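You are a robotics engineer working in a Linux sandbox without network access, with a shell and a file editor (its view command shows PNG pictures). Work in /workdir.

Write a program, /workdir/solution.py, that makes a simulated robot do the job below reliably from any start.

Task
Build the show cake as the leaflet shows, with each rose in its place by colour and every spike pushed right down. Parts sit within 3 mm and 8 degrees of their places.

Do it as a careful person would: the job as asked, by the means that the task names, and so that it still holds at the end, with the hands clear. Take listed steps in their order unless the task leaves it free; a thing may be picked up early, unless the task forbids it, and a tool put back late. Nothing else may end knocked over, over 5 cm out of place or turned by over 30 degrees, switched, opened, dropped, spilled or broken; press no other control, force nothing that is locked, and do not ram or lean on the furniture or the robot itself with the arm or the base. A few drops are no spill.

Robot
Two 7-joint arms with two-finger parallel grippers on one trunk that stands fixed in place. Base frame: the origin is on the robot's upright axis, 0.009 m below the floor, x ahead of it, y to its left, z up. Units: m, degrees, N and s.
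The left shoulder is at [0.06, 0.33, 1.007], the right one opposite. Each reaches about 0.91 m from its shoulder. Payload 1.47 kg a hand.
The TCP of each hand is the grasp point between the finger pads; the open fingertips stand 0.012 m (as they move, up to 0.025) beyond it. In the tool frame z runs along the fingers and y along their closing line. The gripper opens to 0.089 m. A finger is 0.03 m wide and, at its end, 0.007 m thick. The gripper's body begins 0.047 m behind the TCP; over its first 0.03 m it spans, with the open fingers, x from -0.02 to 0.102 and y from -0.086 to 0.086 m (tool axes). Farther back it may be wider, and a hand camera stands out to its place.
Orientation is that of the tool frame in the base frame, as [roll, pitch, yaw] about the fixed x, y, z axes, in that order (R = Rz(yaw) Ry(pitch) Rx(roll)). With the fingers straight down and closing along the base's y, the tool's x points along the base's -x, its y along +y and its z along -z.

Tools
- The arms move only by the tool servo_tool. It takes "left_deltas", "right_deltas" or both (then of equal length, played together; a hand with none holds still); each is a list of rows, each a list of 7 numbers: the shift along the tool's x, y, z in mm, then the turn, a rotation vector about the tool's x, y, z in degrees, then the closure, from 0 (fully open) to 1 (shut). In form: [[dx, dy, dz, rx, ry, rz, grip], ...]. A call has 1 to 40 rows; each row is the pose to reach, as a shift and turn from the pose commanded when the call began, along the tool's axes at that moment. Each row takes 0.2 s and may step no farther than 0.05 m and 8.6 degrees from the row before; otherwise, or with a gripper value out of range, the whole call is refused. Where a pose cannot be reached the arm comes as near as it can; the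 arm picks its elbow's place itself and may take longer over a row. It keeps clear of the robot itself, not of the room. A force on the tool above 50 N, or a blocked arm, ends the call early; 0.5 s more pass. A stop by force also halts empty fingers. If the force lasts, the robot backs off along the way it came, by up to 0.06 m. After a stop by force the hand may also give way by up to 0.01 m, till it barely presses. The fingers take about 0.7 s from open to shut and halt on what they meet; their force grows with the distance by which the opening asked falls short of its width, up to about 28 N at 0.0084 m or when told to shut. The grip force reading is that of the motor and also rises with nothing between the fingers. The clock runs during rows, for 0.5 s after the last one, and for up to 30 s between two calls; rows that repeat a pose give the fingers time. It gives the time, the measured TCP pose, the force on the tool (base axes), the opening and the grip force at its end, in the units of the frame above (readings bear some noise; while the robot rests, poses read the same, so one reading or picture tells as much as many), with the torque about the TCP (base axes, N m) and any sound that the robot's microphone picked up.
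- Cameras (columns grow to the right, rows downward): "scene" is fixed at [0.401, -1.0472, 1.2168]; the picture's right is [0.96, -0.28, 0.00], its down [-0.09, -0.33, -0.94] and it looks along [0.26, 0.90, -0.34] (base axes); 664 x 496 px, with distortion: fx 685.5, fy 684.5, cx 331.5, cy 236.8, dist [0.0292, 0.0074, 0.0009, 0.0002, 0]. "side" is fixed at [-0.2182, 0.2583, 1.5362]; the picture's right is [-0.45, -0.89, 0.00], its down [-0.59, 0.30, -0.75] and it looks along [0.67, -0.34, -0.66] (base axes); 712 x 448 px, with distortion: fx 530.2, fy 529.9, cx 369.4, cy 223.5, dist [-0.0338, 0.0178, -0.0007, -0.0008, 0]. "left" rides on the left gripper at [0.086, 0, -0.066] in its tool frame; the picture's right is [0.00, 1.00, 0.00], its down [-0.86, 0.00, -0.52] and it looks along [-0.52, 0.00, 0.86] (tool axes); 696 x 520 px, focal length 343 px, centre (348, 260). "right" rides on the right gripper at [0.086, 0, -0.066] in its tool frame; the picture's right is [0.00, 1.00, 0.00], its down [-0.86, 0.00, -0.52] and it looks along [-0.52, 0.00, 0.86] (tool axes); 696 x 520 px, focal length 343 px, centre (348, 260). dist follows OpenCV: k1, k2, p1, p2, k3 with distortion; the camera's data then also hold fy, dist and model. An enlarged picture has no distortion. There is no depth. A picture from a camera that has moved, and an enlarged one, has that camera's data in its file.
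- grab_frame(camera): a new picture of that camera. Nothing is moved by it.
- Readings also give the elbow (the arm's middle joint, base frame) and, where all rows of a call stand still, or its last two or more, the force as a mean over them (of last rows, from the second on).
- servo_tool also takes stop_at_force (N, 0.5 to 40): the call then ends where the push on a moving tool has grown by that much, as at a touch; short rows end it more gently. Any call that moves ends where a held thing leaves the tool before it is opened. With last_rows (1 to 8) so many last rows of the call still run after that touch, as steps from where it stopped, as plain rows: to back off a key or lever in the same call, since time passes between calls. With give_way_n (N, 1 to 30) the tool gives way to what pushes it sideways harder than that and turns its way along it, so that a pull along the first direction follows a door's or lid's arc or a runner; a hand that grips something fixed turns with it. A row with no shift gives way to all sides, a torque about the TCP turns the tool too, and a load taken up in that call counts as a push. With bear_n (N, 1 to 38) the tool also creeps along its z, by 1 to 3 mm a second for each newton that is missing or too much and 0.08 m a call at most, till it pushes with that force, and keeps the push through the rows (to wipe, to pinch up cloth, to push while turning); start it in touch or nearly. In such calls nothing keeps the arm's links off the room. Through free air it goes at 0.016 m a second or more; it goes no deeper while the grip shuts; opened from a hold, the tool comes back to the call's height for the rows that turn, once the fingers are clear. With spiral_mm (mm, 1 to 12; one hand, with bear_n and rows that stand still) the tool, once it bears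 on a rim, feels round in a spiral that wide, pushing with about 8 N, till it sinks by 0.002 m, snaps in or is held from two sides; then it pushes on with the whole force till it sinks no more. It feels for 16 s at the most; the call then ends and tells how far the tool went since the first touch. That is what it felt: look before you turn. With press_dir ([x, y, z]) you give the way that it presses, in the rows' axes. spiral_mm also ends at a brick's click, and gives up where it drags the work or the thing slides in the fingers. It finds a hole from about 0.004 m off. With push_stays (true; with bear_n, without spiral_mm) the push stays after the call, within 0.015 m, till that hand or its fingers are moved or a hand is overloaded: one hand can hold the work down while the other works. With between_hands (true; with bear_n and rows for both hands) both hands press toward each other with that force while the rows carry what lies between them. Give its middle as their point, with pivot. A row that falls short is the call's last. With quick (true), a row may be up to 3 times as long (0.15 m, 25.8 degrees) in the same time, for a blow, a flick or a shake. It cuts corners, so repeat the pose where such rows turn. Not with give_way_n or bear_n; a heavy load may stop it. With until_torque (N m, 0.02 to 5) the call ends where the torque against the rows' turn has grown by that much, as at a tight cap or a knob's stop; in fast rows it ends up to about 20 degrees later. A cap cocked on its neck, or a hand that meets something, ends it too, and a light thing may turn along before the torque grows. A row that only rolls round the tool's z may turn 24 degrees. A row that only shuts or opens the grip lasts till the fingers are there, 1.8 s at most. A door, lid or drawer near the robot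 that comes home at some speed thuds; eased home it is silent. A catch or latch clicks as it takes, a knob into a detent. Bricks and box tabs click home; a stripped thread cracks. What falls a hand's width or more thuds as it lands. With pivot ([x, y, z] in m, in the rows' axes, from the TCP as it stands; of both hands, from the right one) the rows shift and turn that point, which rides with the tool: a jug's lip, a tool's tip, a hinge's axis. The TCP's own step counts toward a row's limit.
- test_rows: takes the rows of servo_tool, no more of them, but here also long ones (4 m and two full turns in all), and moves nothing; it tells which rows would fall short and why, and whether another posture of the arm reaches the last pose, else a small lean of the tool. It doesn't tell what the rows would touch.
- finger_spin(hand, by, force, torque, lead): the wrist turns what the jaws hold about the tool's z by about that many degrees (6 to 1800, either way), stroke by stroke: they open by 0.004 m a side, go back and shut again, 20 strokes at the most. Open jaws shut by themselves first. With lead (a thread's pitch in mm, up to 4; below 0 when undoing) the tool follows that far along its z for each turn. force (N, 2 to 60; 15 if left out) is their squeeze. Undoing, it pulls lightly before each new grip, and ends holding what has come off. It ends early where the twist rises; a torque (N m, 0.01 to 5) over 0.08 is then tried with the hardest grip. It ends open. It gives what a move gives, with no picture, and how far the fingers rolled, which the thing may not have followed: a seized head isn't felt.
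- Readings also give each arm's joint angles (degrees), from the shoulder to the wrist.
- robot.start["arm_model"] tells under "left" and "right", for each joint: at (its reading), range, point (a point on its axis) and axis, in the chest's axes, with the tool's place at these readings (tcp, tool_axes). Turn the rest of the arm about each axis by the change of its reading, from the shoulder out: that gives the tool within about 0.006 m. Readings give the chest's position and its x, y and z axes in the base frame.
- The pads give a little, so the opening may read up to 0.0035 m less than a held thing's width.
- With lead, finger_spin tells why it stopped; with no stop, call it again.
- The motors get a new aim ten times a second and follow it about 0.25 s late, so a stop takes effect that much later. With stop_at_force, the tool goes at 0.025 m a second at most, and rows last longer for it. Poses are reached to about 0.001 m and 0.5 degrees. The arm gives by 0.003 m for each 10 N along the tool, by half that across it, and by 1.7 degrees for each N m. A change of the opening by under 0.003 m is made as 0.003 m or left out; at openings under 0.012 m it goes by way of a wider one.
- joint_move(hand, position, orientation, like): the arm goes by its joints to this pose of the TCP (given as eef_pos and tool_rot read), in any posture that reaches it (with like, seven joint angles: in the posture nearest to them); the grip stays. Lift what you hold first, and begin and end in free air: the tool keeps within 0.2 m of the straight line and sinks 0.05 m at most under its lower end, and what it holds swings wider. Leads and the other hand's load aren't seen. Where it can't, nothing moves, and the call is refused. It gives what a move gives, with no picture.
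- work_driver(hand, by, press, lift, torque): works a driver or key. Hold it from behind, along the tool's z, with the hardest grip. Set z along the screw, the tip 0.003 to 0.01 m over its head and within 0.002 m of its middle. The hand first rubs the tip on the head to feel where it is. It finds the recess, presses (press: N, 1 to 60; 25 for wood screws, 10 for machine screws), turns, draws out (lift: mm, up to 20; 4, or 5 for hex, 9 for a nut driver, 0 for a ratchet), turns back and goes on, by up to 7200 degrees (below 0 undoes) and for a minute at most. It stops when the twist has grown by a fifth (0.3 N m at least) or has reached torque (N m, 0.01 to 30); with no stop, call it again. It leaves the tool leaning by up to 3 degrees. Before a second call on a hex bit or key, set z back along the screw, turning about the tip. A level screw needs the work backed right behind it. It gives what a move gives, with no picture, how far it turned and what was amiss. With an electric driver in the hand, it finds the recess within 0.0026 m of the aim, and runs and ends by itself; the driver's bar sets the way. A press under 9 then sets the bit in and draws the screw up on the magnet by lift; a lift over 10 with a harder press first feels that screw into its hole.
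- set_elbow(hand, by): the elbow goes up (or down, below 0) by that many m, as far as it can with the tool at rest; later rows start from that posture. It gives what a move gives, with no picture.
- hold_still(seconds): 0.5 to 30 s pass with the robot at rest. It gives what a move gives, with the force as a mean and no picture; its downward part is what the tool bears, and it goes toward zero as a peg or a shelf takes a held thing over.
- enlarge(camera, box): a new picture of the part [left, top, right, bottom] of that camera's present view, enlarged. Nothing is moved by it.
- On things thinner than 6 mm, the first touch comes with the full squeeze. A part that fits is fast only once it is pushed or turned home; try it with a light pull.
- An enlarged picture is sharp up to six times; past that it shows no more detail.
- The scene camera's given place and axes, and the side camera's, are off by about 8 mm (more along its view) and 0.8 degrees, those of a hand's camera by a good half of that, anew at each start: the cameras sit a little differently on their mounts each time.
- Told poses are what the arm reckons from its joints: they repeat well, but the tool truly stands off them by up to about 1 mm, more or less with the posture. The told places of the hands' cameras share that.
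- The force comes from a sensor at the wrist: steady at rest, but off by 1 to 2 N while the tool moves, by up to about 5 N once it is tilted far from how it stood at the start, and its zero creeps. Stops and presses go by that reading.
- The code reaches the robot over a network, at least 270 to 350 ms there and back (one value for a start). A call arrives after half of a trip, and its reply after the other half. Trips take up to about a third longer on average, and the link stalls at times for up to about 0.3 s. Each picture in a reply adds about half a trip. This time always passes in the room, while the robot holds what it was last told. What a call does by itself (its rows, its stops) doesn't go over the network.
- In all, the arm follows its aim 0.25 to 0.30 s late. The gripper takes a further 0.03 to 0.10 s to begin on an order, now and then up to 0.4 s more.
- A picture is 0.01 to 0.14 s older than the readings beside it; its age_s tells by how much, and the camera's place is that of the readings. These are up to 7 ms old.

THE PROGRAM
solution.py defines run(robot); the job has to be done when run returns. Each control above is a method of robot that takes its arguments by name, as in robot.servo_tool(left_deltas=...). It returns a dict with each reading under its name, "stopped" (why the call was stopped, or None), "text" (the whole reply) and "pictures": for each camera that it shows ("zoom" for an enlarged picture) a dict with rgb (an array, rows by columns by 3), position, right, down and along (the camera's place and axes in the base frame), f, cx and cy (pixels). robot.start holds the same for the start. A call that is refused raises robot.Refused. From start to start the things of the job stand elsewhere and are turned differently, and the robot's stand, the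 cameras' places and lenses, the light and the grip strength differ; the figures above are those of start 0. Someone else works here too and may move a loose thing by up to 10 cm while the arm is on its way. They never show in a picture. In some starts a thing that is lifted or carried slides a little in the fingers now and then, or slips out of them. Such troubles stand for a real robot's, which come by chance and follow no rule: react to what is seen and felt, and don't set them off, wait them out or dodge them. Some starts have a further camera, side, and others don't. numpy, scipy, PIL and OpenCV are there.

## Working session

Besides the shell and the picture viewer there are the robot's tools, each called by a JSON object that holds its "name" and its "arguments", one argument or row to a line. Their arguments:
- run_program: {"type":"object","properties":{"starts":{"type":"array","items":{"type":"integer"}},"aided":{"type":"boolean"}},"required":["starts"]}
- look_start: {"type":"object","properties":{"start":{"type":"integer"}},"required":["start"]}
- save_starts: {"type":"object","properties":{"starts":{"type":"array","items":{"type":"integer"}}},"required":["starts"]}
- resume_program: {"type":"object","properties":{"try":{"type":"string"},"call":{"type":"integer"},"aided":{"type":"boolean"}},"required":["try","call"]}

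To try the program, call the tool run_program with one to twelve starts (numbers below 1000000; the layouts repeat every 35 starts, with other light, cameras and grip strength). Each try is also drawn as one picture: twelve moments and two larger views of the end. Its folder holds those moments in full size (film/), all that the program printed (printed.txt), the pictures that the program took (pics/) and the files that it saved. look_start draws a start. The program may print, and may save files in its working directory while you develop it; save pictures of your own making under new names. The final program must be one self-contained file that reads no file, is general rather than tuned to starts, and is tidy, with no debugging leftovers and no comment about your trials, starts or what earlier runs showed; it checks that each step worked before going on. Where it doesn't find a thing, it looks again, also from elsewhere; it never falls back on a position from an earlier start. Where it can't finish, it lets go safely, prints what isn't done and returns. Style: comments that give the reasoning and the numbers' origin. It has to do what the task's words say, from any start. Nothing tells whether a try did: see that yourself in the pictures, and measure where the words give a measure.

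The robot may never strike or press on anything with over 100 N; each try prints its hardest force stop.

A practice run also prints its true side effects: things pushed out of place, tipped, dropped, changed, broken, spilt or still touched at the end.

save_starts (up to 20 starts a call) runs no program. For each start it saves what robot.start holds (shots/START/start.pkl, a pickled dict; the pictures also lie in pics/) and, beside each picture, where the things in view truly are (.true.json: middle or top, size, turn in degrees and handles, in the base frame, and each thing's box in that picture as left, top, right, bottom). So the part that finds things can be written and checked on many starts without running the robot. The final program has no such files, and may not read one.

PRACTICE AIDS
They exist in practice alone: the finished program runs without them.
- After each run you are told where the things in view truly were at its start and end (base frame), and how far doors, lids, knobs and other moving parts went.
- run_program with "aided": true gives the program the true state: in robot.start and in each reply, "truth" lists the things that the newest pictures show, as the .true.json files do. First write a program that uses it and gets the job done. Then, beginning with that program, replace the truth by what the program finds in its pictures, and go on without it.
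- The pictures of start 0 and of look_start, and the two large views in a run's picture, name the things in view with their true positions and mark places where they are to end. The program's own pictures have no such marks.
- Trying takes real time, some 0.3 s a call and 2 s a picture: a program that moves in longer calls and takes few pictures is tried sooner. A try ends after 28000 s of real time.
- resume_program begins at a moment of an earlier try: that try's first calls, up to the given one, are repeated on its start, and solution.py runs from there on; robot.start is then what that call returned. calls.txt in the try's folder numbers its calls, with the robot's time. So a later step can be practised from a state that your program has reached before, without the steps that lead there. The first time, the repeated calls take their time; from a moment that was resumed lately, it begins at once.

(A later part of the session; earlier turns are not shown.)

{"name": "run_program", "arguments": {
  "starts": [20,21,22,23,24,25,26,27,28,29]
}}

```text
start 20: the program ran to its end; ended at 1002 s after 582 calls; force stops 0; side effects: none; picture: runs/037_start20/film.png
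truly, at the start (base frame, m): large cake tier middle [0.46, 0.056, 0.772], turned -84.0 degrees; cake pillar middle [0.662, 0.383, 0.784], turned -92.0 degrees; cake pillar middle [0.66, 0.331, 0.784], turned -92.0 degrees; cake pillar middle [0.658, 0.28, 0.784], turned -92.0 degrees; cake pillar middle [0.656, 0.228, 0.784], turned -92.0 degrees; pink rose middle [0.415, -0.27, 0.762], turned -89.0 degrees; red rose middle [0.429, -0.125, 0.748], turned -143.0 degrees; yellow rose middle [0.417, -0.332, 0.762], turned 51.0 degrees; red rose middle [0.613, -0.312, 0.738], turned -179.0 degrees; pink rose middle [0.598, -0.187, 0.738], turned 11.0 degrees; small cake tier middle [0.434, 0.437, 0.775], turned -103.0 degrees; cake candle middle [0.529, -0.189, 0.786], turned -89.0 degrees; cake candle middle [0.53, -0.241, 0.786], turned -89.0 degrees; cake candle middle [0.532, -0.293, 0.786], turned -89.0 degrees; cake candle middle [0.533, -0.345, 0.786], turned -89.0 degrees; heart topper middle [0.664, 0.435, 0.779], turned -92.0 degrees
truly, at the end (base frame, m): large cake tier middle [0.46, 0.056, 0.772], turned -84.0 degrees; cake pillar middle [0.662, 0.383, 0.784], turned -92.0 degrees; cake pillar middle [0.66, 0.331, 0.784], turned -92.0 degrees; cake pillar middle [0.658, 0.28, 0.784], turned -92.0 degrees; cake pillar middle [0.656, 0.228, 0.784], turned -92.0 degrees; pink rose middle [0.399, 0.142, 0.818], turned -93.0 degrees; red rose middle [0.429, -0.125, 0.748], turned -143.0 degrees; yellow rose middle [0.355, 0.046, 0.818], turned 58.0 degrees; red rose middle [0.364, 0.1, 0.818], turned -109.0 degrees; pink rose middle [0.417, -0.04, 0.818], turned 134.0 degrees; small cake tier middle [0.434, 0.437, 0.775], turned -103.0 degrees; cake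 candle middle [0.529, -0.189, 0.786], turned -89.0 degrees; cake candle middle [0.53, -0.241, 0.786], turned -89.0 degrees; cake candle middle [0.532, -0.293, 0.786], turned -89.0 degrees; cake candle middle [0.533, -0.345, 0.786], turned -89.0 degrees; heart topper middle [0.664, 0.435, 0.779], turned -92.0 degrees
Setback: the part for rose 4 (red rose) is nowhere to be seen.
Setback: no hand can take the part for rose 4 (red rose).
Setback: no hand can take the part for rose 4 (red rose).
Setback: no hand can take the part for rose 4 (red rose).
Setback: no hand can take the part for rose 4 (red rose).
Setback: no hand can take the part for rose 4 (red rose).
Setback: no hand can take the part for rose 4 (red rose).
Setback: no hand can take the part for rose 4 (red rose).
Setback: no hand can take the part for rose 4 (red rose).
Setback: no hand can take the part for rose 4 (red rose).
Setback: no hand can take the part for rose 4 (red rose).
Not done: rose 4 (red rose), pillar 1, pillar 2, pillar 3, pillar 4, the small tier, the heart, candle 1, candle 2, candle 3, candle 4

start 21: the program ran to its end; ended at 1506 s after 730 calls; force stops 0; side effects: none; picture: runs/037_start21/film.png
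truly, at the start (base frame, m): large cake tier middle [0.517, 0.005, 0.786], turned 8.0 degrees; cake pillar middle [0.766, 0.266, 0.798], turned -80.0 degrees; cake pillar middle [0.776, 0.214, 0.798], turned -80.0 degrees; cake pillar middle [0.785, 0.162, 0.798], turned -80.0 degrees; cake pillar middle [0.795, 0.111, 0.798], turned -80.0 degrees; pink rose middle [0.54, -0.387, 0.761], turned 5.0 degrees; red rose middle [0.432, -0.397, 0.751], turned -38.0 degrees; yellow rose middle [0.567, -0.465, 0.761], turned 111.0 degrees; red rose middle [0.723, -0.552, 0.751], turned -161.0 degrees; pink rose middle [0.639, -0.257, 0.775], turned -166.0 degrees; small cake tier middle [0.543, 0.36, 0.788], turned 126.0 degrees; cake candle middle [0.695, -0.206, 0.799], turned -86.0 degrees; cake candle middle [0.698, -0.259, 0.799], turned -86.0 degrees; cake candle middle [0.702, -0.311, 0.799], turned -86.0 degrees; cake candle middle [0.705, -0.364, 0.799], turned -86.0 degrees; heart topper middle [0.757, 0.318, 0.792], turned -80.0 degrees
truly, at the end (base frame, m): large cake tier middle [0.517, 0.005, 0.786], turned 8.0 degrees; cake pillar middle [0.461, 0.047, 0.855], turned -152.0 degrees; cake pillar middle [0.475, -0.051, 0.855], turned -82.0 degrees; cake pillar middle [0.572, -0.037, 0.855], turned -72.0 degrees; cake pillar middle [0.558, 0.061, 0.855], turned -93.0 degrees; pink rose middle [0.617, -0.035, 0.832], turned 83.0 degrees; red rose middle [0.583, -0.08, 0.832], turned 86.0 degrees; yellow rose middle [0.532, -0.101, 0.832], turned 159.0 degrees; red rose middle [0.477, -0.095, 0.832], turned -98.0 degrees; pink rose middle [0.432, -0.062, 0.832], turned -158.0 degrees; small cake tier middle [0.516, 0.004, 0.944], turned 98.0 degrees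; cake candle middle [0.52, -0.032, 0.99], turned -58.0 degrees; cake candle middle [0.553, 0.01, 0.99], turned 91.0 degrees; cake candle middle [0.511, 0.042, 0.99], turned -19.0 degrees; cake candle middle [0.478, -0.001, 0.99], turned 104.0 degrees; heart topper middle [0.516, 0.004, 1.01], turned -174.0 degrees
Setback: the small tier has been moved.
Setback: the heart stands askew.
The cake is built.

start 22: the program ran to its end; ended at 1541 s after 721 calls; force stops 0; side effects: none; picture: runs/037_start22/film.png
truly, at the start (base frame, m): large cake tier middle [0.516, 0.001, 0.774], turned -75.0 degrees; cake pillar middle [0.519, 0.342, 0.785], turned -81.0 degrees; cake pillar middle [0.526, 0.296, 0.785], turned -81.0 degrees; cake pillar middle [0.533, 0.25, 0.785], turned -81.0 degrees; cake pillar middle [0.541, 0.204, 0.785], turned -81.0 degrees; pink rose middle [0.379, -0.32, 0.744], turned 80.0 degrees; red rose middle [0.386, -0.256, 0.744], turned 55.0 degrees; yellow rose middle [0.465, -0.429, 0.744], turned 2.0 degrees; red rose middle [0.58, -0.313, 0.765], turned 134.0 degrees; pink rose middle [0.566, -0.259, 0.765], turned -156.0 degrees; small cake tier middle [0.385, 0.267, 0.777], turned 82.0 degrees; cake candle middle [0.606, -0.205, 0.786], turned -76.0 degrees; cake candle middle [0.618, -0.251, 0.786], turned -76.0 degrees; cake candle middle [0.629, -0.296, 0.786], turned -76.0 degrees; cake candle middle [0.641, -0.341, 0.786], turned -76.0 degrees; heart topper middle [0.512, 0.388, 0.78], turned -81.0 degrees
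truly, at the end (base frame, m): large cake tier middle [0.517, -0.012, 0.774], turned -76.0 degrees; cake pillar middle [0.464, 0.021, 0.835], turned -148.0 degrees; cake pillar middle [0.485, -0.064, 0.835], turned -148.0 degrees; cake pillar middle [0.549, 0.041, 0.835], turned -108.0 degrees; cake pillar middle [0.57, -0.043, 0.835], turned -68.0 degrees; pink rose middle [0.451, 0.057, 0.815], turned -179.0 degrees; red rose middle [0.425, 0.015, 0.815], turned 157.0 degrees; yellow rose middle [0.424, -0.035, 0.815], turned 37.0 degrees; red rose middle [0.448, -0.078, 0.815], turned 139.0 degrees; pink rose middle [0.491, -0.104, 0.815], turned -122.0 degrees; small cake tier middle [0.517, -0.012, 0.914], turned 104.0 degrees; cake candle middle [0.51, 0.021, 0.955], turned -43.0 degrees; cake candle middle [0.55, -0.004, 0.955], turned 17.0 degrees; cake candle middle [0.486, -0.019, 0.955], turned -111.0 degrees; cake candle middle [0.525, -0.044, 0.955], turned -113.0 degrees; heart topper middle [0.517, -0.012, 0.973], turned -77.0 degrees
Setback: the pillar is not where it was seen.
The cake is built.

start 23: the program ran to its end; ended at 1500 s after 693 calls; force stops 0; side effects: none; picture: runs/037_start23/film.png
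truly, at the start (base frame, m): large cake tier middle [0.569, 0.019, 0.766], turned -166.0 degrees; cake pillar middle [0.763, 0.27, 0.777], turned -87.0 degrees; cake pillar middle [0.766, 0.222, 0.777], turned -87.0 degrees; cake pillar middle [0.769, 0.174, 0.777], turned -87.0 degrees; cake pillar middle [0.771, 0.126, 0.777], turned -87.0 degrees; pink rose middle [0.479, -0.226, 0.743], turned 107.0 degrees; red rose middle [0.581, -0.228, 0.743], turned 179.0 degrees; yellow rose middle [0.489, -0.406, 0.743], turned 134.0 degrees; red rose middle [0.674, -0.359, 0.756], turned 136.0 degrees; pink rose middle [0.658, -0.303, 0.756], turned -154.0 degrees; small cake tier middle [0.5, 0.278, 0.768], turned 131.0 degrees; cake candle middle [0.699, -0.247, 0.778], turned -74.0 degrees; cake candle middle [0.712, -0.293, 0.778], turned -74.0 degrees; cake candle middle [0.725, -0.339, 0.778], turned -74.0 degrees; cake candle middle [0.738, -0.386, 0.778], turned -74.0 degrees; heart topper middle [0.761, 0.319, 0.772], turned -87.0 degrees
truly, at the end (base frame, m): large cake tier middle [0.569, 0.019, 0.766], turned -166.0 degrees; cake pillar middle [0.514, 0.051, 0.829], turned -152.0 degrees; cake pillar middle [0.537, -0.036, 0.829], turned -102.0 degrees; cake pillar middle [0.624, -0.013, 0.829], turned -122.0 degrees; cake pillar middle [0.601, 0.074, 0.829], turned -132.0 degrees; pink rose middle [0.639, 0.088, 0.808], turned 109.0 degrees; red rose middle [0.596, 0.114, 0.808], turned 179.0 degrees; yellow rose middle [0.544, 0.114, 0.808], turned -143.0 degrees; red rose middle [0.5, 0.089, 0.808], turned -141.0 degrees; pink rose middle [0.474, 0.045, 0.808], turned -111.0 degrees; small cake tier middle [0.569, 0.019, 0.91], turned 105.0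 degrees; cake candle middle [0.578, -0.013, 0.952], turned -19.0 degrees; cake candle middle [0.602, 0.028, 0.952], turned 69.0 degrees; cake candle middle [0.56, 0.053, 0.952], turned -10.0 degrees; cake candle middle [0.536, 0.01, 0.952], turned -31.0 degrees; heart topper middle [0.569, 0.02, 0.97], turned 14.0 degrees
The cake is built.

start 24: the program ran to its end; ended at 1527 s after 712 calls; force stops 0; side effects: none; picture: runs/037_start24/film.png
truly, at the start (base frame, m): large cake tier middle [0.635, -0.042, 0.777], turned -74.0 degrees; cake pillar middle [0.707, 0.348, 0.789], turned -88.0 degrees; cake pillar middle [0.708, 0.297, 0.789], turned -88.0 degrees; cake pillar middle [0.71, 0.245, 0.789], turned -88.0 degrees; cake pillar middle [0.712, 0.194, 0.789], turned -88.0 degrees; pink rose middle [0.544, -0.408, 0.744], turned -47.0 degrees; red rose middle [0.492, -0.27, 0.748], turned 140.0 degrees; yellow rose middle [0.642, -0.48, 0.748], turned 30.0 degrees; red rose middle [0.679, -0.367, 0.767], turned 127.0 degrees; pink rose middle [0.672, -0.306, 0.767], turned -163.0 degrees; small cake tier middle [0.52, 0.342, 0.78], turned -92.0 degrees; cake candle middle [0.724, -0.254, 0.791], turned -83.0 degrees; cake candle middle [0.73, -0.305, 0.791], turned -83.0 degrees; cake candle middle [0.736, -0.356, 0.791], turned -83.0 degrees; cake candle middle [0.741, -0.407, 0.791], turned -83.0 degrees; heart topper middle [0.705, 0.399, 0.784], turned -88.0 degrees
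truly, at the end (base frame, m): large cake tier middle [0.635, -0.042, 0.777], turned -74.0 degrees; cake pillar middle [0.576, -0.009, 0.844], turned -93.0 degrees; cake pillar middle [0.603, -0.101, 0.844], turned -151.0 degrees; cake pillar middle [0.668, 0.018, 0.844], turned -102.0 degrees; cake pillar middle [0.695, -0.074, 0.844], turned -111.0 degrees; pink rose middle [0.56, 0.03, 0.822], turned 52.0 degrees; red rose middle [0.533, -0.017, 0.822], turned 59.0 degrees; yellow rose middle [0.534, -0.071, 0.822], turned -89.0 degrees; red rose middle [0.563, -0.117, 0.822], turned 173.0 degrees; pink rose middle [0.61, -0.144, 0.822], turned -137.0 degrees; small cake tier middle [0.635, -0.041, 0.931], turned 106.0 degrees; cake candle middle [0.67, -0.031, 0.975], turned -77.0 degrees; cake candle middle [0.625, -0.006, 0.975], turned -126.0 degrees; cake candle middle [0.646, -0.076, 0.975], turned -108.0 degrees; cake candle middle [0.6, -0.051, 0.975], turned -16.0 degrees; heart topper middle [0.635, -0.041, 0.995], turned -74.0 degrees
The cake is built.

start 25: the program ran to its end; ended at 954 s after 577 calls; force stops 0; side effects: none; picture: runs/037_start25/film.png
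truly, at the start (base frame, m): large cake tier middle [0.647, 0.024, 0.764], turned -82.0 degrees; cake pillar middle [0.632, 0.435, 0.774], turned -51.0 degrees; cake pillar middle [0.661, 0.398, 0.774], turned -51.0 degrees; cake pillar middle [0.691, 0.36, 0.774], turned -51.0 degrees; cake pillar middle [0.72, 0.323, 0.774], turned -51.0 degrees; pink rose middle [0.574, -0.297, 0.754], turned -84.0 degrees; red rose middle [0.568, -0.24, 0.754], turned -14.0 degrees; yellow rose middle [0.579, -0.411, 0.732], turned -53.0 degrees; red rose middle [0.616, -0.407, 0.742], turned 84.0 degrees; pink rose middle [0.769, -0.191, 0.742], turned 105.0 degrees; small cake tier middle [0.485, 0.289, 0.766], turned -117.0 degrees; cake candle middle [0.673, -0.216, 0.776], turned -84.0 degrees; cake candle middle [0.677, -0.263, 0.776], turned -84.0 degrees; cake candle middle [0.682, -0.31, 0.776], turned -84.0 degrees; cake candle middle [0.686, -0.357, 0.776], turned -84.0 degrees; heart topper middle [0.602, 0.472, 0.77], turned -51.0 degrees
truly, at the end (base frame, m): large cake tier middle [0.648, 0.024, 0.764], turned -82.0 degrees; cake pillar middle [0.632, 0.435, 0.774], turned -51.0 degrees; cake pillar middle [0.661, 0.398, 0.774], turned -51.0 degrees; cake pillar middle [0.691, 0.36, 0.774], turned -51.0 degrees; cake pillar middle [0.72, 0.323, 0.774], turned -51.0 degrees; pink rose middle [0.588, 0.1, 0.805], turned -38.0 degrees; red rose middle [0.571, -0.036, 0.805], turned 23.0 degrees; yellow rose middle [0.579, -0.411, 0.732], turned -53.0 degrees; red rose middle [0.616, -0.407, 0.742], turned 84.0 degrees; pink rose middle [0.611, -0.066, 0.805], turned 124.0 degrees; small cake tier middle [0.485, 0.289, 0.766], turned -117.0 degrees; cake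 candle middle [0.673, -0.216, 0.776], turned -84.0 degrees; cake candle middle [0.677, -0.263, 0.776], turned -84.0 degrees; cake candle middle [0.682, -0.31, 0.776], turned -84.0 degrees; cake candle middle [0.686, -0.357, 0.776], turned -84.0 degrees; heart topper middle [0.602, 0.472, 0.77], turned -51.0 degrees
Setback: no hand can take the part for rose 2 (red rose).
Setback: no hand can take the part for rose 2 (red rose).
Setback: no hand can take the part for rose 2 (red rose).
Setback: no hand can take the part for rose 2 (red rose).
Setback: no hand can take the part for rose 2 (red rose).
Setback: no hand can take the part for rose 2 (red rose).
Setback: no hand can take the part for rose 2 (red rose).
Setback: no hand can take the part for rose 2 (red rose).
Setback: no hand can take the part for rose 2 (red rose).
Setback: no hand can take the part for rose 2 (red rose).
Setback: no hand can take the part for rose 2 (red rose).
Not done: rose 2 (red rose), rose 3 (yellow rose), pillar 1, pillar 2, pillar 3, pillar 4, the small tier, the heart, candle 1, candle 2, candle 3, candle 4

start 26: the program ran to its end; ended at 1366 s after 629 calls; force stops 0; side effects: none; picture: runs/037_start26/film.png
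truly, at the start (base frame, m): large cake tier middle [0.521, -0.128, 0.777], turned -87.0 degrees; cake pillar middle [0.623, 0.231, 0.789], turned -86.0 degrees; cake pillar middle [0.627, 0.18, 0.789], turned -86.0 degrees; cake pillar middle [0.63, 0.13, 0.789], turned -86.0 degrees; cake pillar middle [0.633, 0.079, 0.789], turned -86.0 degrees; pink rose middle [0.369, -0.551, 0.748], turned -172.0 degrees; red rose middle [0.363, -0.351, 0.744], turned 35.0 degrees; yellow rose middle [0.416, -0.577, 0.748], turned 157.0 degrees; red rose middle [0.486, -0.655, 0.748], turned 168.0 degrees; pink rose middle [0.482, -0.387, 0.767], turned -169.0 degrees; small cake tier middle [0.421, 0.159, 0.78], turned 121.0 degrees; cake candle middle [0.539, -0.341, 0.79], turned -89.0 degrees; cake candle middle [0.539, -0.392, 0.79], turned -89.0 degrees; cake candle middle [0.54, -0.443, 0.79], turned -89.0 degrees; cake candle middle [0.54, -0.493, 0.79], turned -89.0 degrees; heart topper middle [0.62, 0.282, 0.784], turned -86.0 degrees
truly, at the end (base frame, m): large cake tier middle [0.521, -0.128, 0.777], turned -87.0 degrees; cake pillar middle [0.471, -0.083, 0.844], turned -152.0 degrees; cake pillar middle [0.476, -0.178, 0.844], turned -152.0 degrees; cake pillar middle [0.565, -0.078, 0.844], turned -122.0 degrees; cake pillar middle [0.571, -0.172, 0.844], turned 128.0 degrees; pink rose middle [0.464, -0.041, 0.822], turned -50.0 degrees; red rose middle [0.434, -0.185, 0.822], turned -13.0 degrees; yellow rose middle [0.417, -0.134, 0.822], turned -141.0 degrees; red rose middle [0.428, -0.081, 0.822], turned -70.0 degrees; pink rose middle [0.475, -0.22, 0.822], turned -147.0 degrees; small cake tier middle [0.52, -0.128, 0.929], turned 94.0 degrees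; cake candle middle [0.523, -0.163, 0.973], turned -135.0 degrees; cake candle middle [0.557, -0.125, 0.973], turned -65.0 degrees; cake candle middle [0.484, -0.13, 0.973], turned -47.0 degrees; cake candle middle [0.518, -0.091, 0.973], turned -126.0 degrees; heart topper middle [0.52, -0.128, 0.993], turned 94.0 degrees
The cake is built.

start 27: the program ran to its end; ended at 1596 s after 733 calls; force stops 0; side effects: none; picture: runs/037_start27/film.png
truly, at the start (base frame, m): large cake tier middle [0.407, 0.024, 0.767], turned -93.0 degrees; cake pillar middle [0.655, 0.278, 0.78], turned -97.0 degrees; cake pillar middle [0.649, 0.226, 0.78], turned -97.0 degrees; cake pillar middle [0.642, 0.173, 0.78], turned -97.0 degrees; cake pillar middle [0.635, 0.121, 0.78], turned -97.0 degrees; pink rose middle [0.292, -0.257, 0.743], turned -37.0 degrees; red rose middle [0.302, -0.197, 0.743], turned -114.0 degrees; yellow rose middle [0.25, -0.309, 0.737], turned 91.0 degrees; red rose middle [0.379, -0.545, 0.737], turned 169.0 degrees; pink rose middle [0.469, -0.299, 0.757], turned 179.0 degrees; small cake tier middle [0.474, 0.4, 0.77], turned -130.0 degrees; cake candle middle [0.536, -0.264, 0.781], turned -101.0 degrees; cake candle middle [0.526, -0.315, 0.781], turned -101.0 degrees; cake candle middle [0.516, -0.367, 0.781], turned -101.0 degrees; cake candle middle [0.506, -0.419, 0.781], turned -101.0 degrees; heart topper middle [0.662, 0.331, 0.774], turned -97.0 degrees
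truly, at the end (base frame, m): large cake tier middle [0.407, 0.024, 0.767], turned -93.0 degrees; cake pillar middle [0.356, -0.023, 0.837], turned -110.0 degrees; cake pillar middle [0.36, 0.076, 0.837], turned -119.0 degrees; cake pillar middle [0.454, -0.027, 0.837], turned -149.0 degrees; cake pillar middle [0.459, 0.071, 0.837], turned -119.0 degrees; pink rose middle [0.358, 0.12, 0.814], turned -11.0 degrees; red rose middle [0.317, 0.082, 0.814], turned -45.0 degrees; yellow rose middle [0.3, 0.029, 0.814], turned 104.0 degrees; red rose middle [0.312, -0.025, 0.814], turned 108.0 degrees; pink rose middle [0.349, -0.066, 0.814], turned -110.0 degrees; small cake tier middle [0.407, 0.024, 0.925], turned 177.0 degrees; cake candle middle [0.405, -0.014, 0.971], turned 146.0 degrees; cake candle middle [0.408, 0.062, 0.971], turned -34.0 degrees; cake candle middle [0.444, 0.022, 0.972], turned -53.0 degrees; cake candle middle [0.369, 0.026, 0.971], turned -3.0 degrees; heart topper middle [0.407, 0.024, 0.992], turned -92.0 degrees
Setback: the yellow rose has been moved.
Setback: the left arm finds no clear way.
The cake is built.

start 28: the program ran to its end; ended at 1487 s after 697 calls; force stops 0; side effects: none; picture: runs/037_start28/film.png
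truly, at the start (base frame, m): large cake tier middle [0.542, -0.104, 0.783], turned -95.0 degrees; cake pillar middle [0.665, 0.251, 0.794], turned -90.0 degrees; cake pillar middle [0.664, 0.201, 0.794], turned -90.0 degrees; cake pillar middle [0.664, 0.152, 0.794], turned -90.0 degrees; cake pillar middle [0.664, 0.102, 0.794], turned -90.0 degrees; pink rose middle [0.305, -0.385, 0.75], turned -70.0 degrees; red rose middle [0.419, -0.353, 0.773], turned -6.0 degrees; yellow rose middle [0.308, -0.479, 0.75], turned 112.0 degrees; red rose middle [0.497, -0.546, 0.76], turned -20.0 degrees; pink rose middle [0.48, -0.369, 0.773], turned -156.0 degrees; small cake tier middle [0.493, 0.228, 0.785], turned 153.0 degrees; cake candle middle [0.524, -0.312, 0.796], turned -76.0 degrees; cake candle middle [0.536, -0.36, 0.796], turned -76.0 degrees; cake candle middle [0.547, -0.409, 0.796], turned -76.0 degrees; cake candle middle [0.559, -0.457, 0.796], turned -76.0 degrees; heart topper middle [0.665, 0.301, 0.789], turned -90.0 degrees
truly, at the end (base frame, m): large cake tier middle [0.542, -0.104, 0.783], turned -95.0 degrees; cake pillar middle [0.5, -0.054, 0.848], turned -97.0 degrees; cake pillar middle [0.492, -0.147, 0.848], turned -127.0 degrees; cake pillar middle [0.593, -0.062, 0.848], turned -129.0 degrees; cake pillar middle [0.585, -0.155, 0.848], turned -116.0 degrees; pink rose middle [0.499, -0.013, 0.826], turned -4.0 degrees; red rose middle [0.45, -0.147, 0.826], turned 51.0 degrees; yellow rose middle [0.441, -0.095, 0.826], turned -127.0 degrees; red rose middle [0.459, -0.046, 0.826], turned 17.0 degrees; pink rose middle [0.484, -0.187, 0.826], turned -151.0 degrees; small cake tier middle [0.543, -0.105, 0.931], turned -5.0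 degrees; cake candle middle [0.508, -0.102, 0.975], turned 19.0 degrees; cake candle middle [0.54, -0.14, 0.975], turned -172.0 degrees; cake candle middle [0.578, -0.108, 0.975], turned -120.0 degrees; cake candle middle [0.547, -0.07, 0.975], turned 17.0 degrees; heart topper middle [0.543, -0.105, 0.994], turned 84.0 degrees
Setback: the left arm finds no clear way.
The cake is built.

start 29: the program ran to its end; ended at 1614 s after 738 calls; force stops 0; side effects: none; picture: runs/037_start29/film.png
truly, at the start (base frame, m): large cake tier middle [0.557, 0.008, 0.776], turned 100.0 degrees; cake pillar middle [0.696, 0.396, 0.788], turned -76.0 degrees; cake pillar middle [0.709, 0.344, 0.788], turned -76.0 degrees; cake pillar middle [0.722, 0.292, 0.788], turned -76.0 degrees; cake pillar middle [0.735, 0.24, 0.788], turned -76.0 degrees; pink rose middle [0.558, -0.275, 0.765], turned -81.0 degrees; red rose middle [0.461, -0.215, 0.751], turned -28.0 degrees; yellow rose middle [0.622, -0.415, 0.751], turned -61.0 degrees; red rose middle [0.807, -0.206, 0.74], turned -117.0 degrees; pink rose middle [0.612, -0.233, 0.765], turned -161.0 degrees; small cake tier middle [0.511, 0.402, 0.778], turned 134.0 degrees; cake candle middle [0.664, -0.176, 0.79], turned -81.0 degrees; cake candle middle [0.672, -0.229, 0.79], turned -81.0 degrees; cake candle middle [0.681, -0.282, 0.79], turned -81.0 degrees; cake candle middle [0.69, -0.335, 0.79], turned -81.0 degrees; heart topper middle [0.683, 0.448, 0.782], turned -76.0 degrees
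truly, at the end (base frame, m): large cake tier middle [0.557, 0.009, 0.776], turned 100.0 degrees; cake pillar middle [0.499, 0.05, 0.846], turned -146.0 degrees; cake pillar middle [0.516, -0.049, 0.846], turned -157.0 degrees; cake pillar middle [0.598, 0.067, 0.846], turned -116.0 degrees; cake pillar middle [0.615, -0.032, 0.846], turned -116.0 degrees; pink rose middle [0.627, -0.076, 0.823], turned -31.0 degrees; red rose middle [0.641, 0.078, 0.823], turned -75.0 degrees; yellow rose middle [0.665, 0.027, 0.823], turned -104.0 degrees; red rose middle [0.66, -0.03, 0.823], turned -105.0 degrees; pink rose middle [0.595, 0.111, 0.823], turned -170.0 degrees; small cake tier middle [0.557, 0.01, 0.936], turned 100.0 degrees; cake candle middle [0.564, -0.028, 0.983], turned -141.0 degrees; cake candle middle [0.595, 0.017, 0.983], turned 99.0 degrees; cake candle middle [0.551, 0.048, 0.983], turned -130.0 degrees; cake candle middle [0.52, 0.003, 0.983], turned -11.0 degrees; heart topper middle [0.558, 0.01, 1.004], turned -80.0 degrees
Setback: the left arm finds no clear way.
Setback: the right arm finds no clear way.
The cake is built.
```

View /workdir/runs/037_start20/film.png

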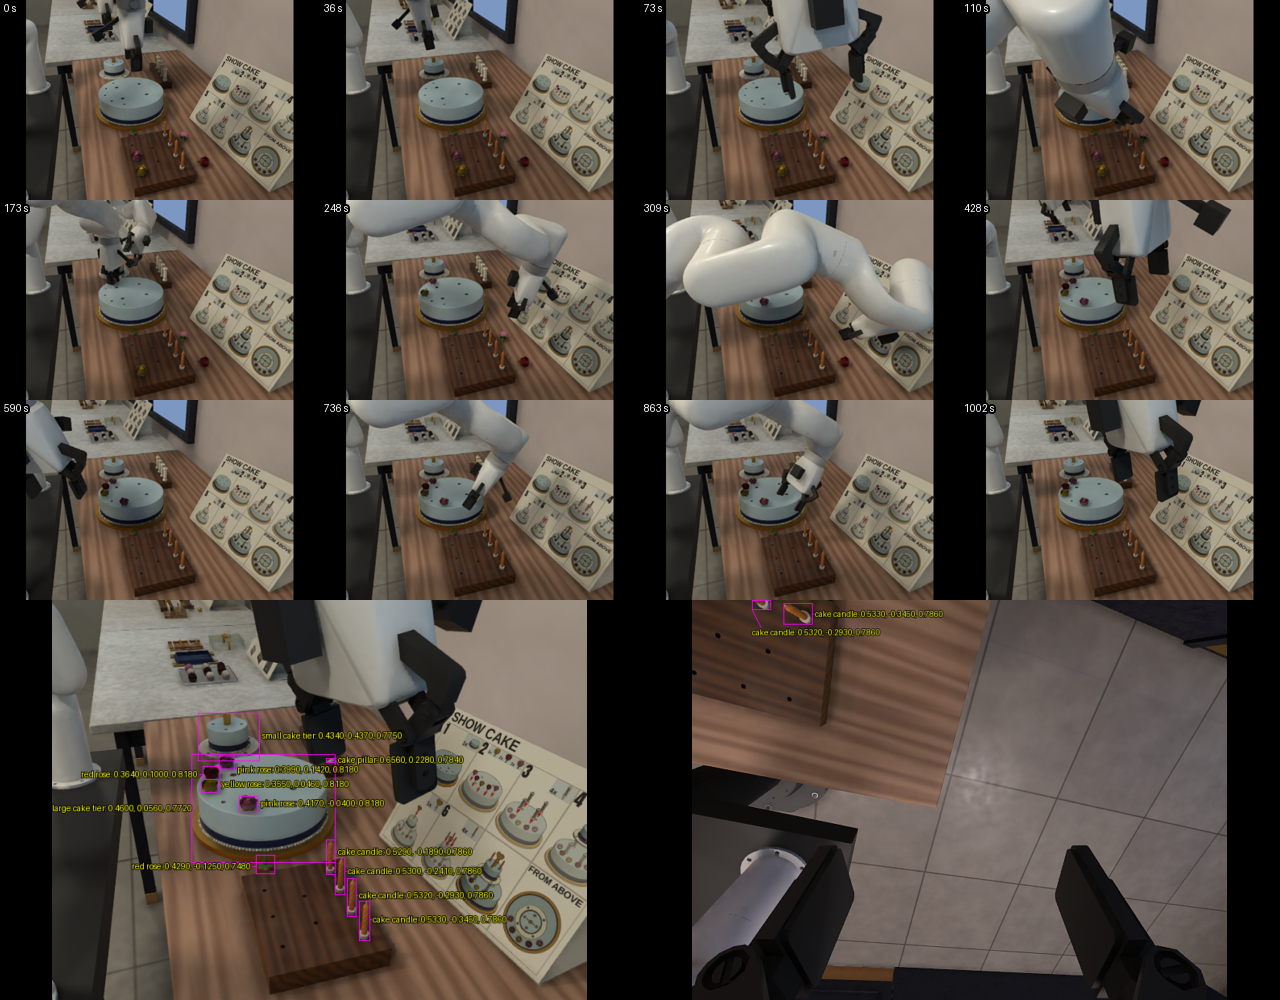

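View /workdir/runs/037_start25/film.png

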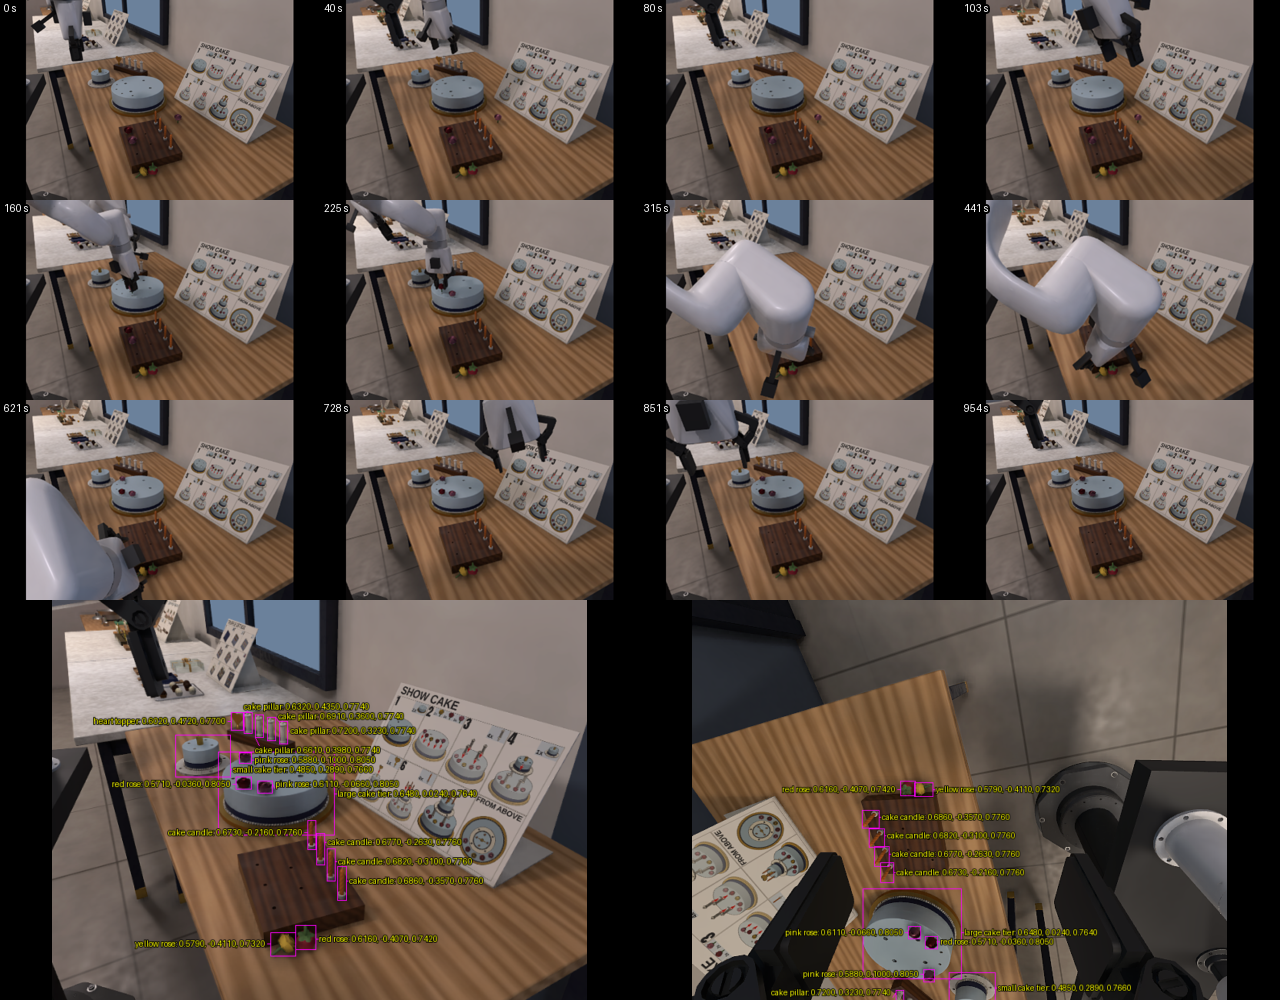

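```bash
cd /workdir && cat src/h_plan.py
```

```text
# ------------------------------------------------------------------ grasps

Grasp = collections.namedtuple('Grasp', 'cost pose width')  # pose: the tool in the part's frame
Plan = collections.namedtuple('Plan', 'cost arm grasp tool posture opening')
Goals = collections.namedtuple('Goals', 'poses spins costs')  # where a part may be let go

RELEASE = 8 * MM  # the fingers open by this much to let go
HOVER = 10 * MM  # a spike waits this far over its hole while the cameras look


def headroom(part, tool):
    """How far the hand goes straight up: the spike leaves its hole, or the fingers the part."""
    above_tcp = part.size * (part.shape.corners[:, 2].max() - part.local(tool[:3, 3])[2])
    return max(part.size * part.shape.spike + 0.02, min(above_tcp + 0.03, 0.065), 0.042)


@functools.lru_cache(None)
def grasps(kind, size):
    """All ways to hold a part, the soundest first.

    The pads lie along its axis. The hand may lean about their closing line, and the
    part may sit anywhere from deep between the pads to their very corner.
    """
    part, found = Thing(kind, np.eye(4), size), []
    # Where on the pads: across them and from their tips (mm), and at what cost.
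    seats = [(0, 19, 0.0), (0, 13, 0.1), (0, 8, 0.25), (0, 4, 1.0)]
    seats += [(side * x, depth, cost) for side in (-1, 1)
              for x, depth, cost in ((8, 15, 0.35), (7, 8, 0.5), (11.5, 3.5, 1.5))]
    for (rank, (height, width, spin)), (x, depth, cost), lean in itertools.product(
            enumerate(kind.grips), seats, range(-144, 145, 12)):
        width *= size * MM
        tip = fingertip(width)
        pose = (frame(size * height * MM * UP) @ turn('z', spin) @ turn('y', 180 + lean)
                @ frame((-x * MM, 0, depth * MM - tip)))
        pads = grid(np.linspace(-0.016, 0.016, 17), (width / 2 + MM) * np.array([-1, 1]),
                    tip - np.linspace(-0.002, 0.04, 22), [0])
        if clearance([part], *placed(pose, np.r_[pads, BODY_BALLS]))[0] > 0:
            found.append(Grasp(cost + 0.15 * rank + min((lean / 70) ** 2, 1.5), pose, width))
    return sorted(found, key=lambda grasp: grasp.cost)


def landings(arm, tools, openings, obstacles, rise, least=1.2 * MM):
    """The cost of coming straight down by rise on each tool pose, and the posture to start in."""
    costs, postures = np.full(len(tools), np.inf), np.zeros((len(tools), 7))
    balls, gaps = hand_balls(*openings), np.ones(len(tools))
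    left = np.flatnonzero(tools[:, 2, 2] < -0.05)
    for height, obstacle in itertools.product(np.linspace(0, rise, 4), obstacles):
        hands = placed(shifted(tools[left], height * UP), balls)
        gaps[left] = np.minimum(gaps[left], clearance([obstacle], *hands))
        left = left[gaps[left] > least]
        if not len(left):
            return costs, postures
    tools, gaps = tools[left], gaps[left]
    low, arrived = arm.chain.solve(tools)
    high, risen = arm.chain.solve(shifted(tools, rise * UP), low)
    robot = [arm.column(), *arm.other.links(arm.other.parked(arm.other.joints))]
    clear = np.minimum(clearance(obstacles + robot, *arm.limb_balls(low)),
                       clearance(robot, *placed(tools, balls))) > 0.025
    smooth = np.abs(high - low).max(1) < 0.5
    effort = (np.maximum(arm.chain.strain(low), arm.chain.strain(high))
              + np.maximum(1 - gaps / (6 * MM), 0) ** 2 + 3 * (gaps < 0.5 * MM)
              + (angle(tools[:, :3, 2], -UP) / 100) ** 2)
    for failed in arm.failed_poses:
        apart = norm((tools - failed)[:, :3].transpose(0, 2, 1))  # of the three axes and the place
        effort += 2 * (apart < [0.6, 0.6, 0.6, 0.02]).all(1)
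    costs[left], postures[left] = np.where(arrived & risen & clear & smooth, effort, np.inf), high
    return costs, postures


def spins_of(kind):
    return np.arange(0, 360, 180 if kind is HEART else 10)


def seat_goals(home):
    """The part in its place, or a little short of it where the fingers would meet the icing."""
    spins = spins_of(home.shape)
    shorts = [0] if home.shape is SMALL_TIER else [0, 4 * MM, 8 * MM]
    poses = [shifted(home.pose @ turn('z', spins), short * UP) for short in shorts]
    costs = np.repeat(shorts, len(spins)) / (12 * MM)
    return Goals(np.concatenate(poses), np.tile(spins, len(shorts)), costs)


def rest_goals(table, part, shoulder, anyhow=False):
    """The part laid down on a bare spot, best with its top toward that shoulder.

    With anyhow, it may also be set on its tip, as flat as the grasp allows.
    """
    poses, spins, costs = [], [], []
    tilts = [tilt for tilt in part.shape.rests if 0 < tilt < 100] or [0]
    if anyhow:
        tilts += [75, 60, 45, 30, 15, 0]
    for (rank, spot), tilt, away, spin in itertools.product(
            enumerate(table.free_spots(part, shoulder)), tilts, range(-150, 181, 30), (0, 180)):
        pose = turn('z', heading(shoulder - spot) + 90 + away) @ turn('x', tilt)
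        lying = part.posed(pose @ turn('z', spin + 90 * (part.shape is not HEART)))
        shift = np.r_[(spot - lying.middle)[:2], table.height + 1.5 * MM - lying.foot]
        poses.append(shifted(lying.pose, shift))
        spins.append(spin)
        costs.append(0.5 * rank + (away / 70) ** 2 + abs(tilt - tilts[0]) / 20)
    return Goals(np.reshape(poses, (-1, 4, 4)), np.array(spins), np.array(costs))


def nearby(obstacles, points):
    """The obstacles that a hand at those points could meet, the nearest first."""
    gaps = [obstacle(np.reshape(points, (-1, 3))).min() for obstacle in obstacles]
    return [obstacles[i] for i in np.argsort(gaps) if gaps[i] < 0.33]


def balanced(plan, obstacles):
    """The plan with its fingers opened less, if their backs would all but graze something."""
    def room(opening):
        outside = clearance(obstacles, *placed(plan.tool, finger_balls(opening)))[0]
        return min(outside, (opening - plan.grasp.width) / 3)

    return plan._replace(opening=max(plan.opening - np.arange(4) * MM, key=room))


def plan_transfer(arms, part, goals, obstacles):
    """The best arm and grasp to take the part from where it is to one of the goals, or None."""
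    best = Plan(np.inf, *[None] * 5)
    if not len(goals.poses):
        return None
    spins = spins_of(part.shape)
    fitting = (spins[:, None] - goals.spins) % (part.shape.period or 10) == 0
    here, there = nearby(obstacles, part.middle), nearby(obstacles, goals.poses[:, :3, 3])
    for grasp, arm in itertools.product(grasps(part.shape, part.size), arms):
        if grasp.cost + 0.3 > best.cost:
            break
        ends_upward = (goals.poses @ grasp.pose)[:, 2, 2].min() > 0
        if ends_upward or norm(part.middle - arm.chain.shoulder) > 0.95:
            continue
        tools = part.pose @ turn('z', spins) @ grasp.pose
        rise = headroom(part, tools[0])
        for play, extra in ((11 * MM, 0), (6 * MM, 0.8)):
            taking, postures = landings(arm, tools, (grasp.width, grasp.width + play), here, rise)
            if taking.min() < np.inf:
                break
        if grasp.cost + extra + taking.min() >= best.cost:
            continue
        openings = grasp.width, grasp.width + RELEASE
        leaving = landings(arm, goals.poses @ grasp.pose, openings, there, rise)[0] + goals.costs
        totals = grasp.cost + extra + taking + np.where(fitting, leaving, np.inf).min(1)
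        i = np.argmin(totals)
        if totals[i] < best.cost:
            best = Plan(totals[i], arm, grasp, tools[i], postures[i], grasp.width + play)
    return balanced(best, here) if best.arm else None


def plan_press(arms, part, obstacles):
    """The best way to set the shut fingertips on a part's top, or None."""
    top = part.at(part.shape.corners[:, 2].max() * UP)
    # With the flat of one tip, or leaning and with its lower end: the lean, and mm across the tip.
    ways = [(0, 0), (0, 9), (0, -9), (-12, -11), (-24, -11), (12, 11), (24, 11)]
    tools = np.concatenate([frame(top) @ turn('z', spins_of(PILLAR)) @ turn('y', 180 + lean)
                            @ frame((-x * MM, 2 * MM, -fingertip(0))) for lean, x in ways])
    plans, obstacles = [], nearby(obstacles, top)
    for arm in arms:
        costs, postures = landings(arm, tools, [0], obstacles, headroom(part, tools[0]))
        costs += np.repeat(np.abs(ways) @ [1 / 20, 1 / 30], len(tools) // len(ways))
        i = np.argmin(costs)
        plans.append(Plan(costs[i], arm, None, tools[i], postures[i], 0))
    best = min(plans, key=lambda plan: plan.cost)
    return best if best.cost < np.inf else None
```

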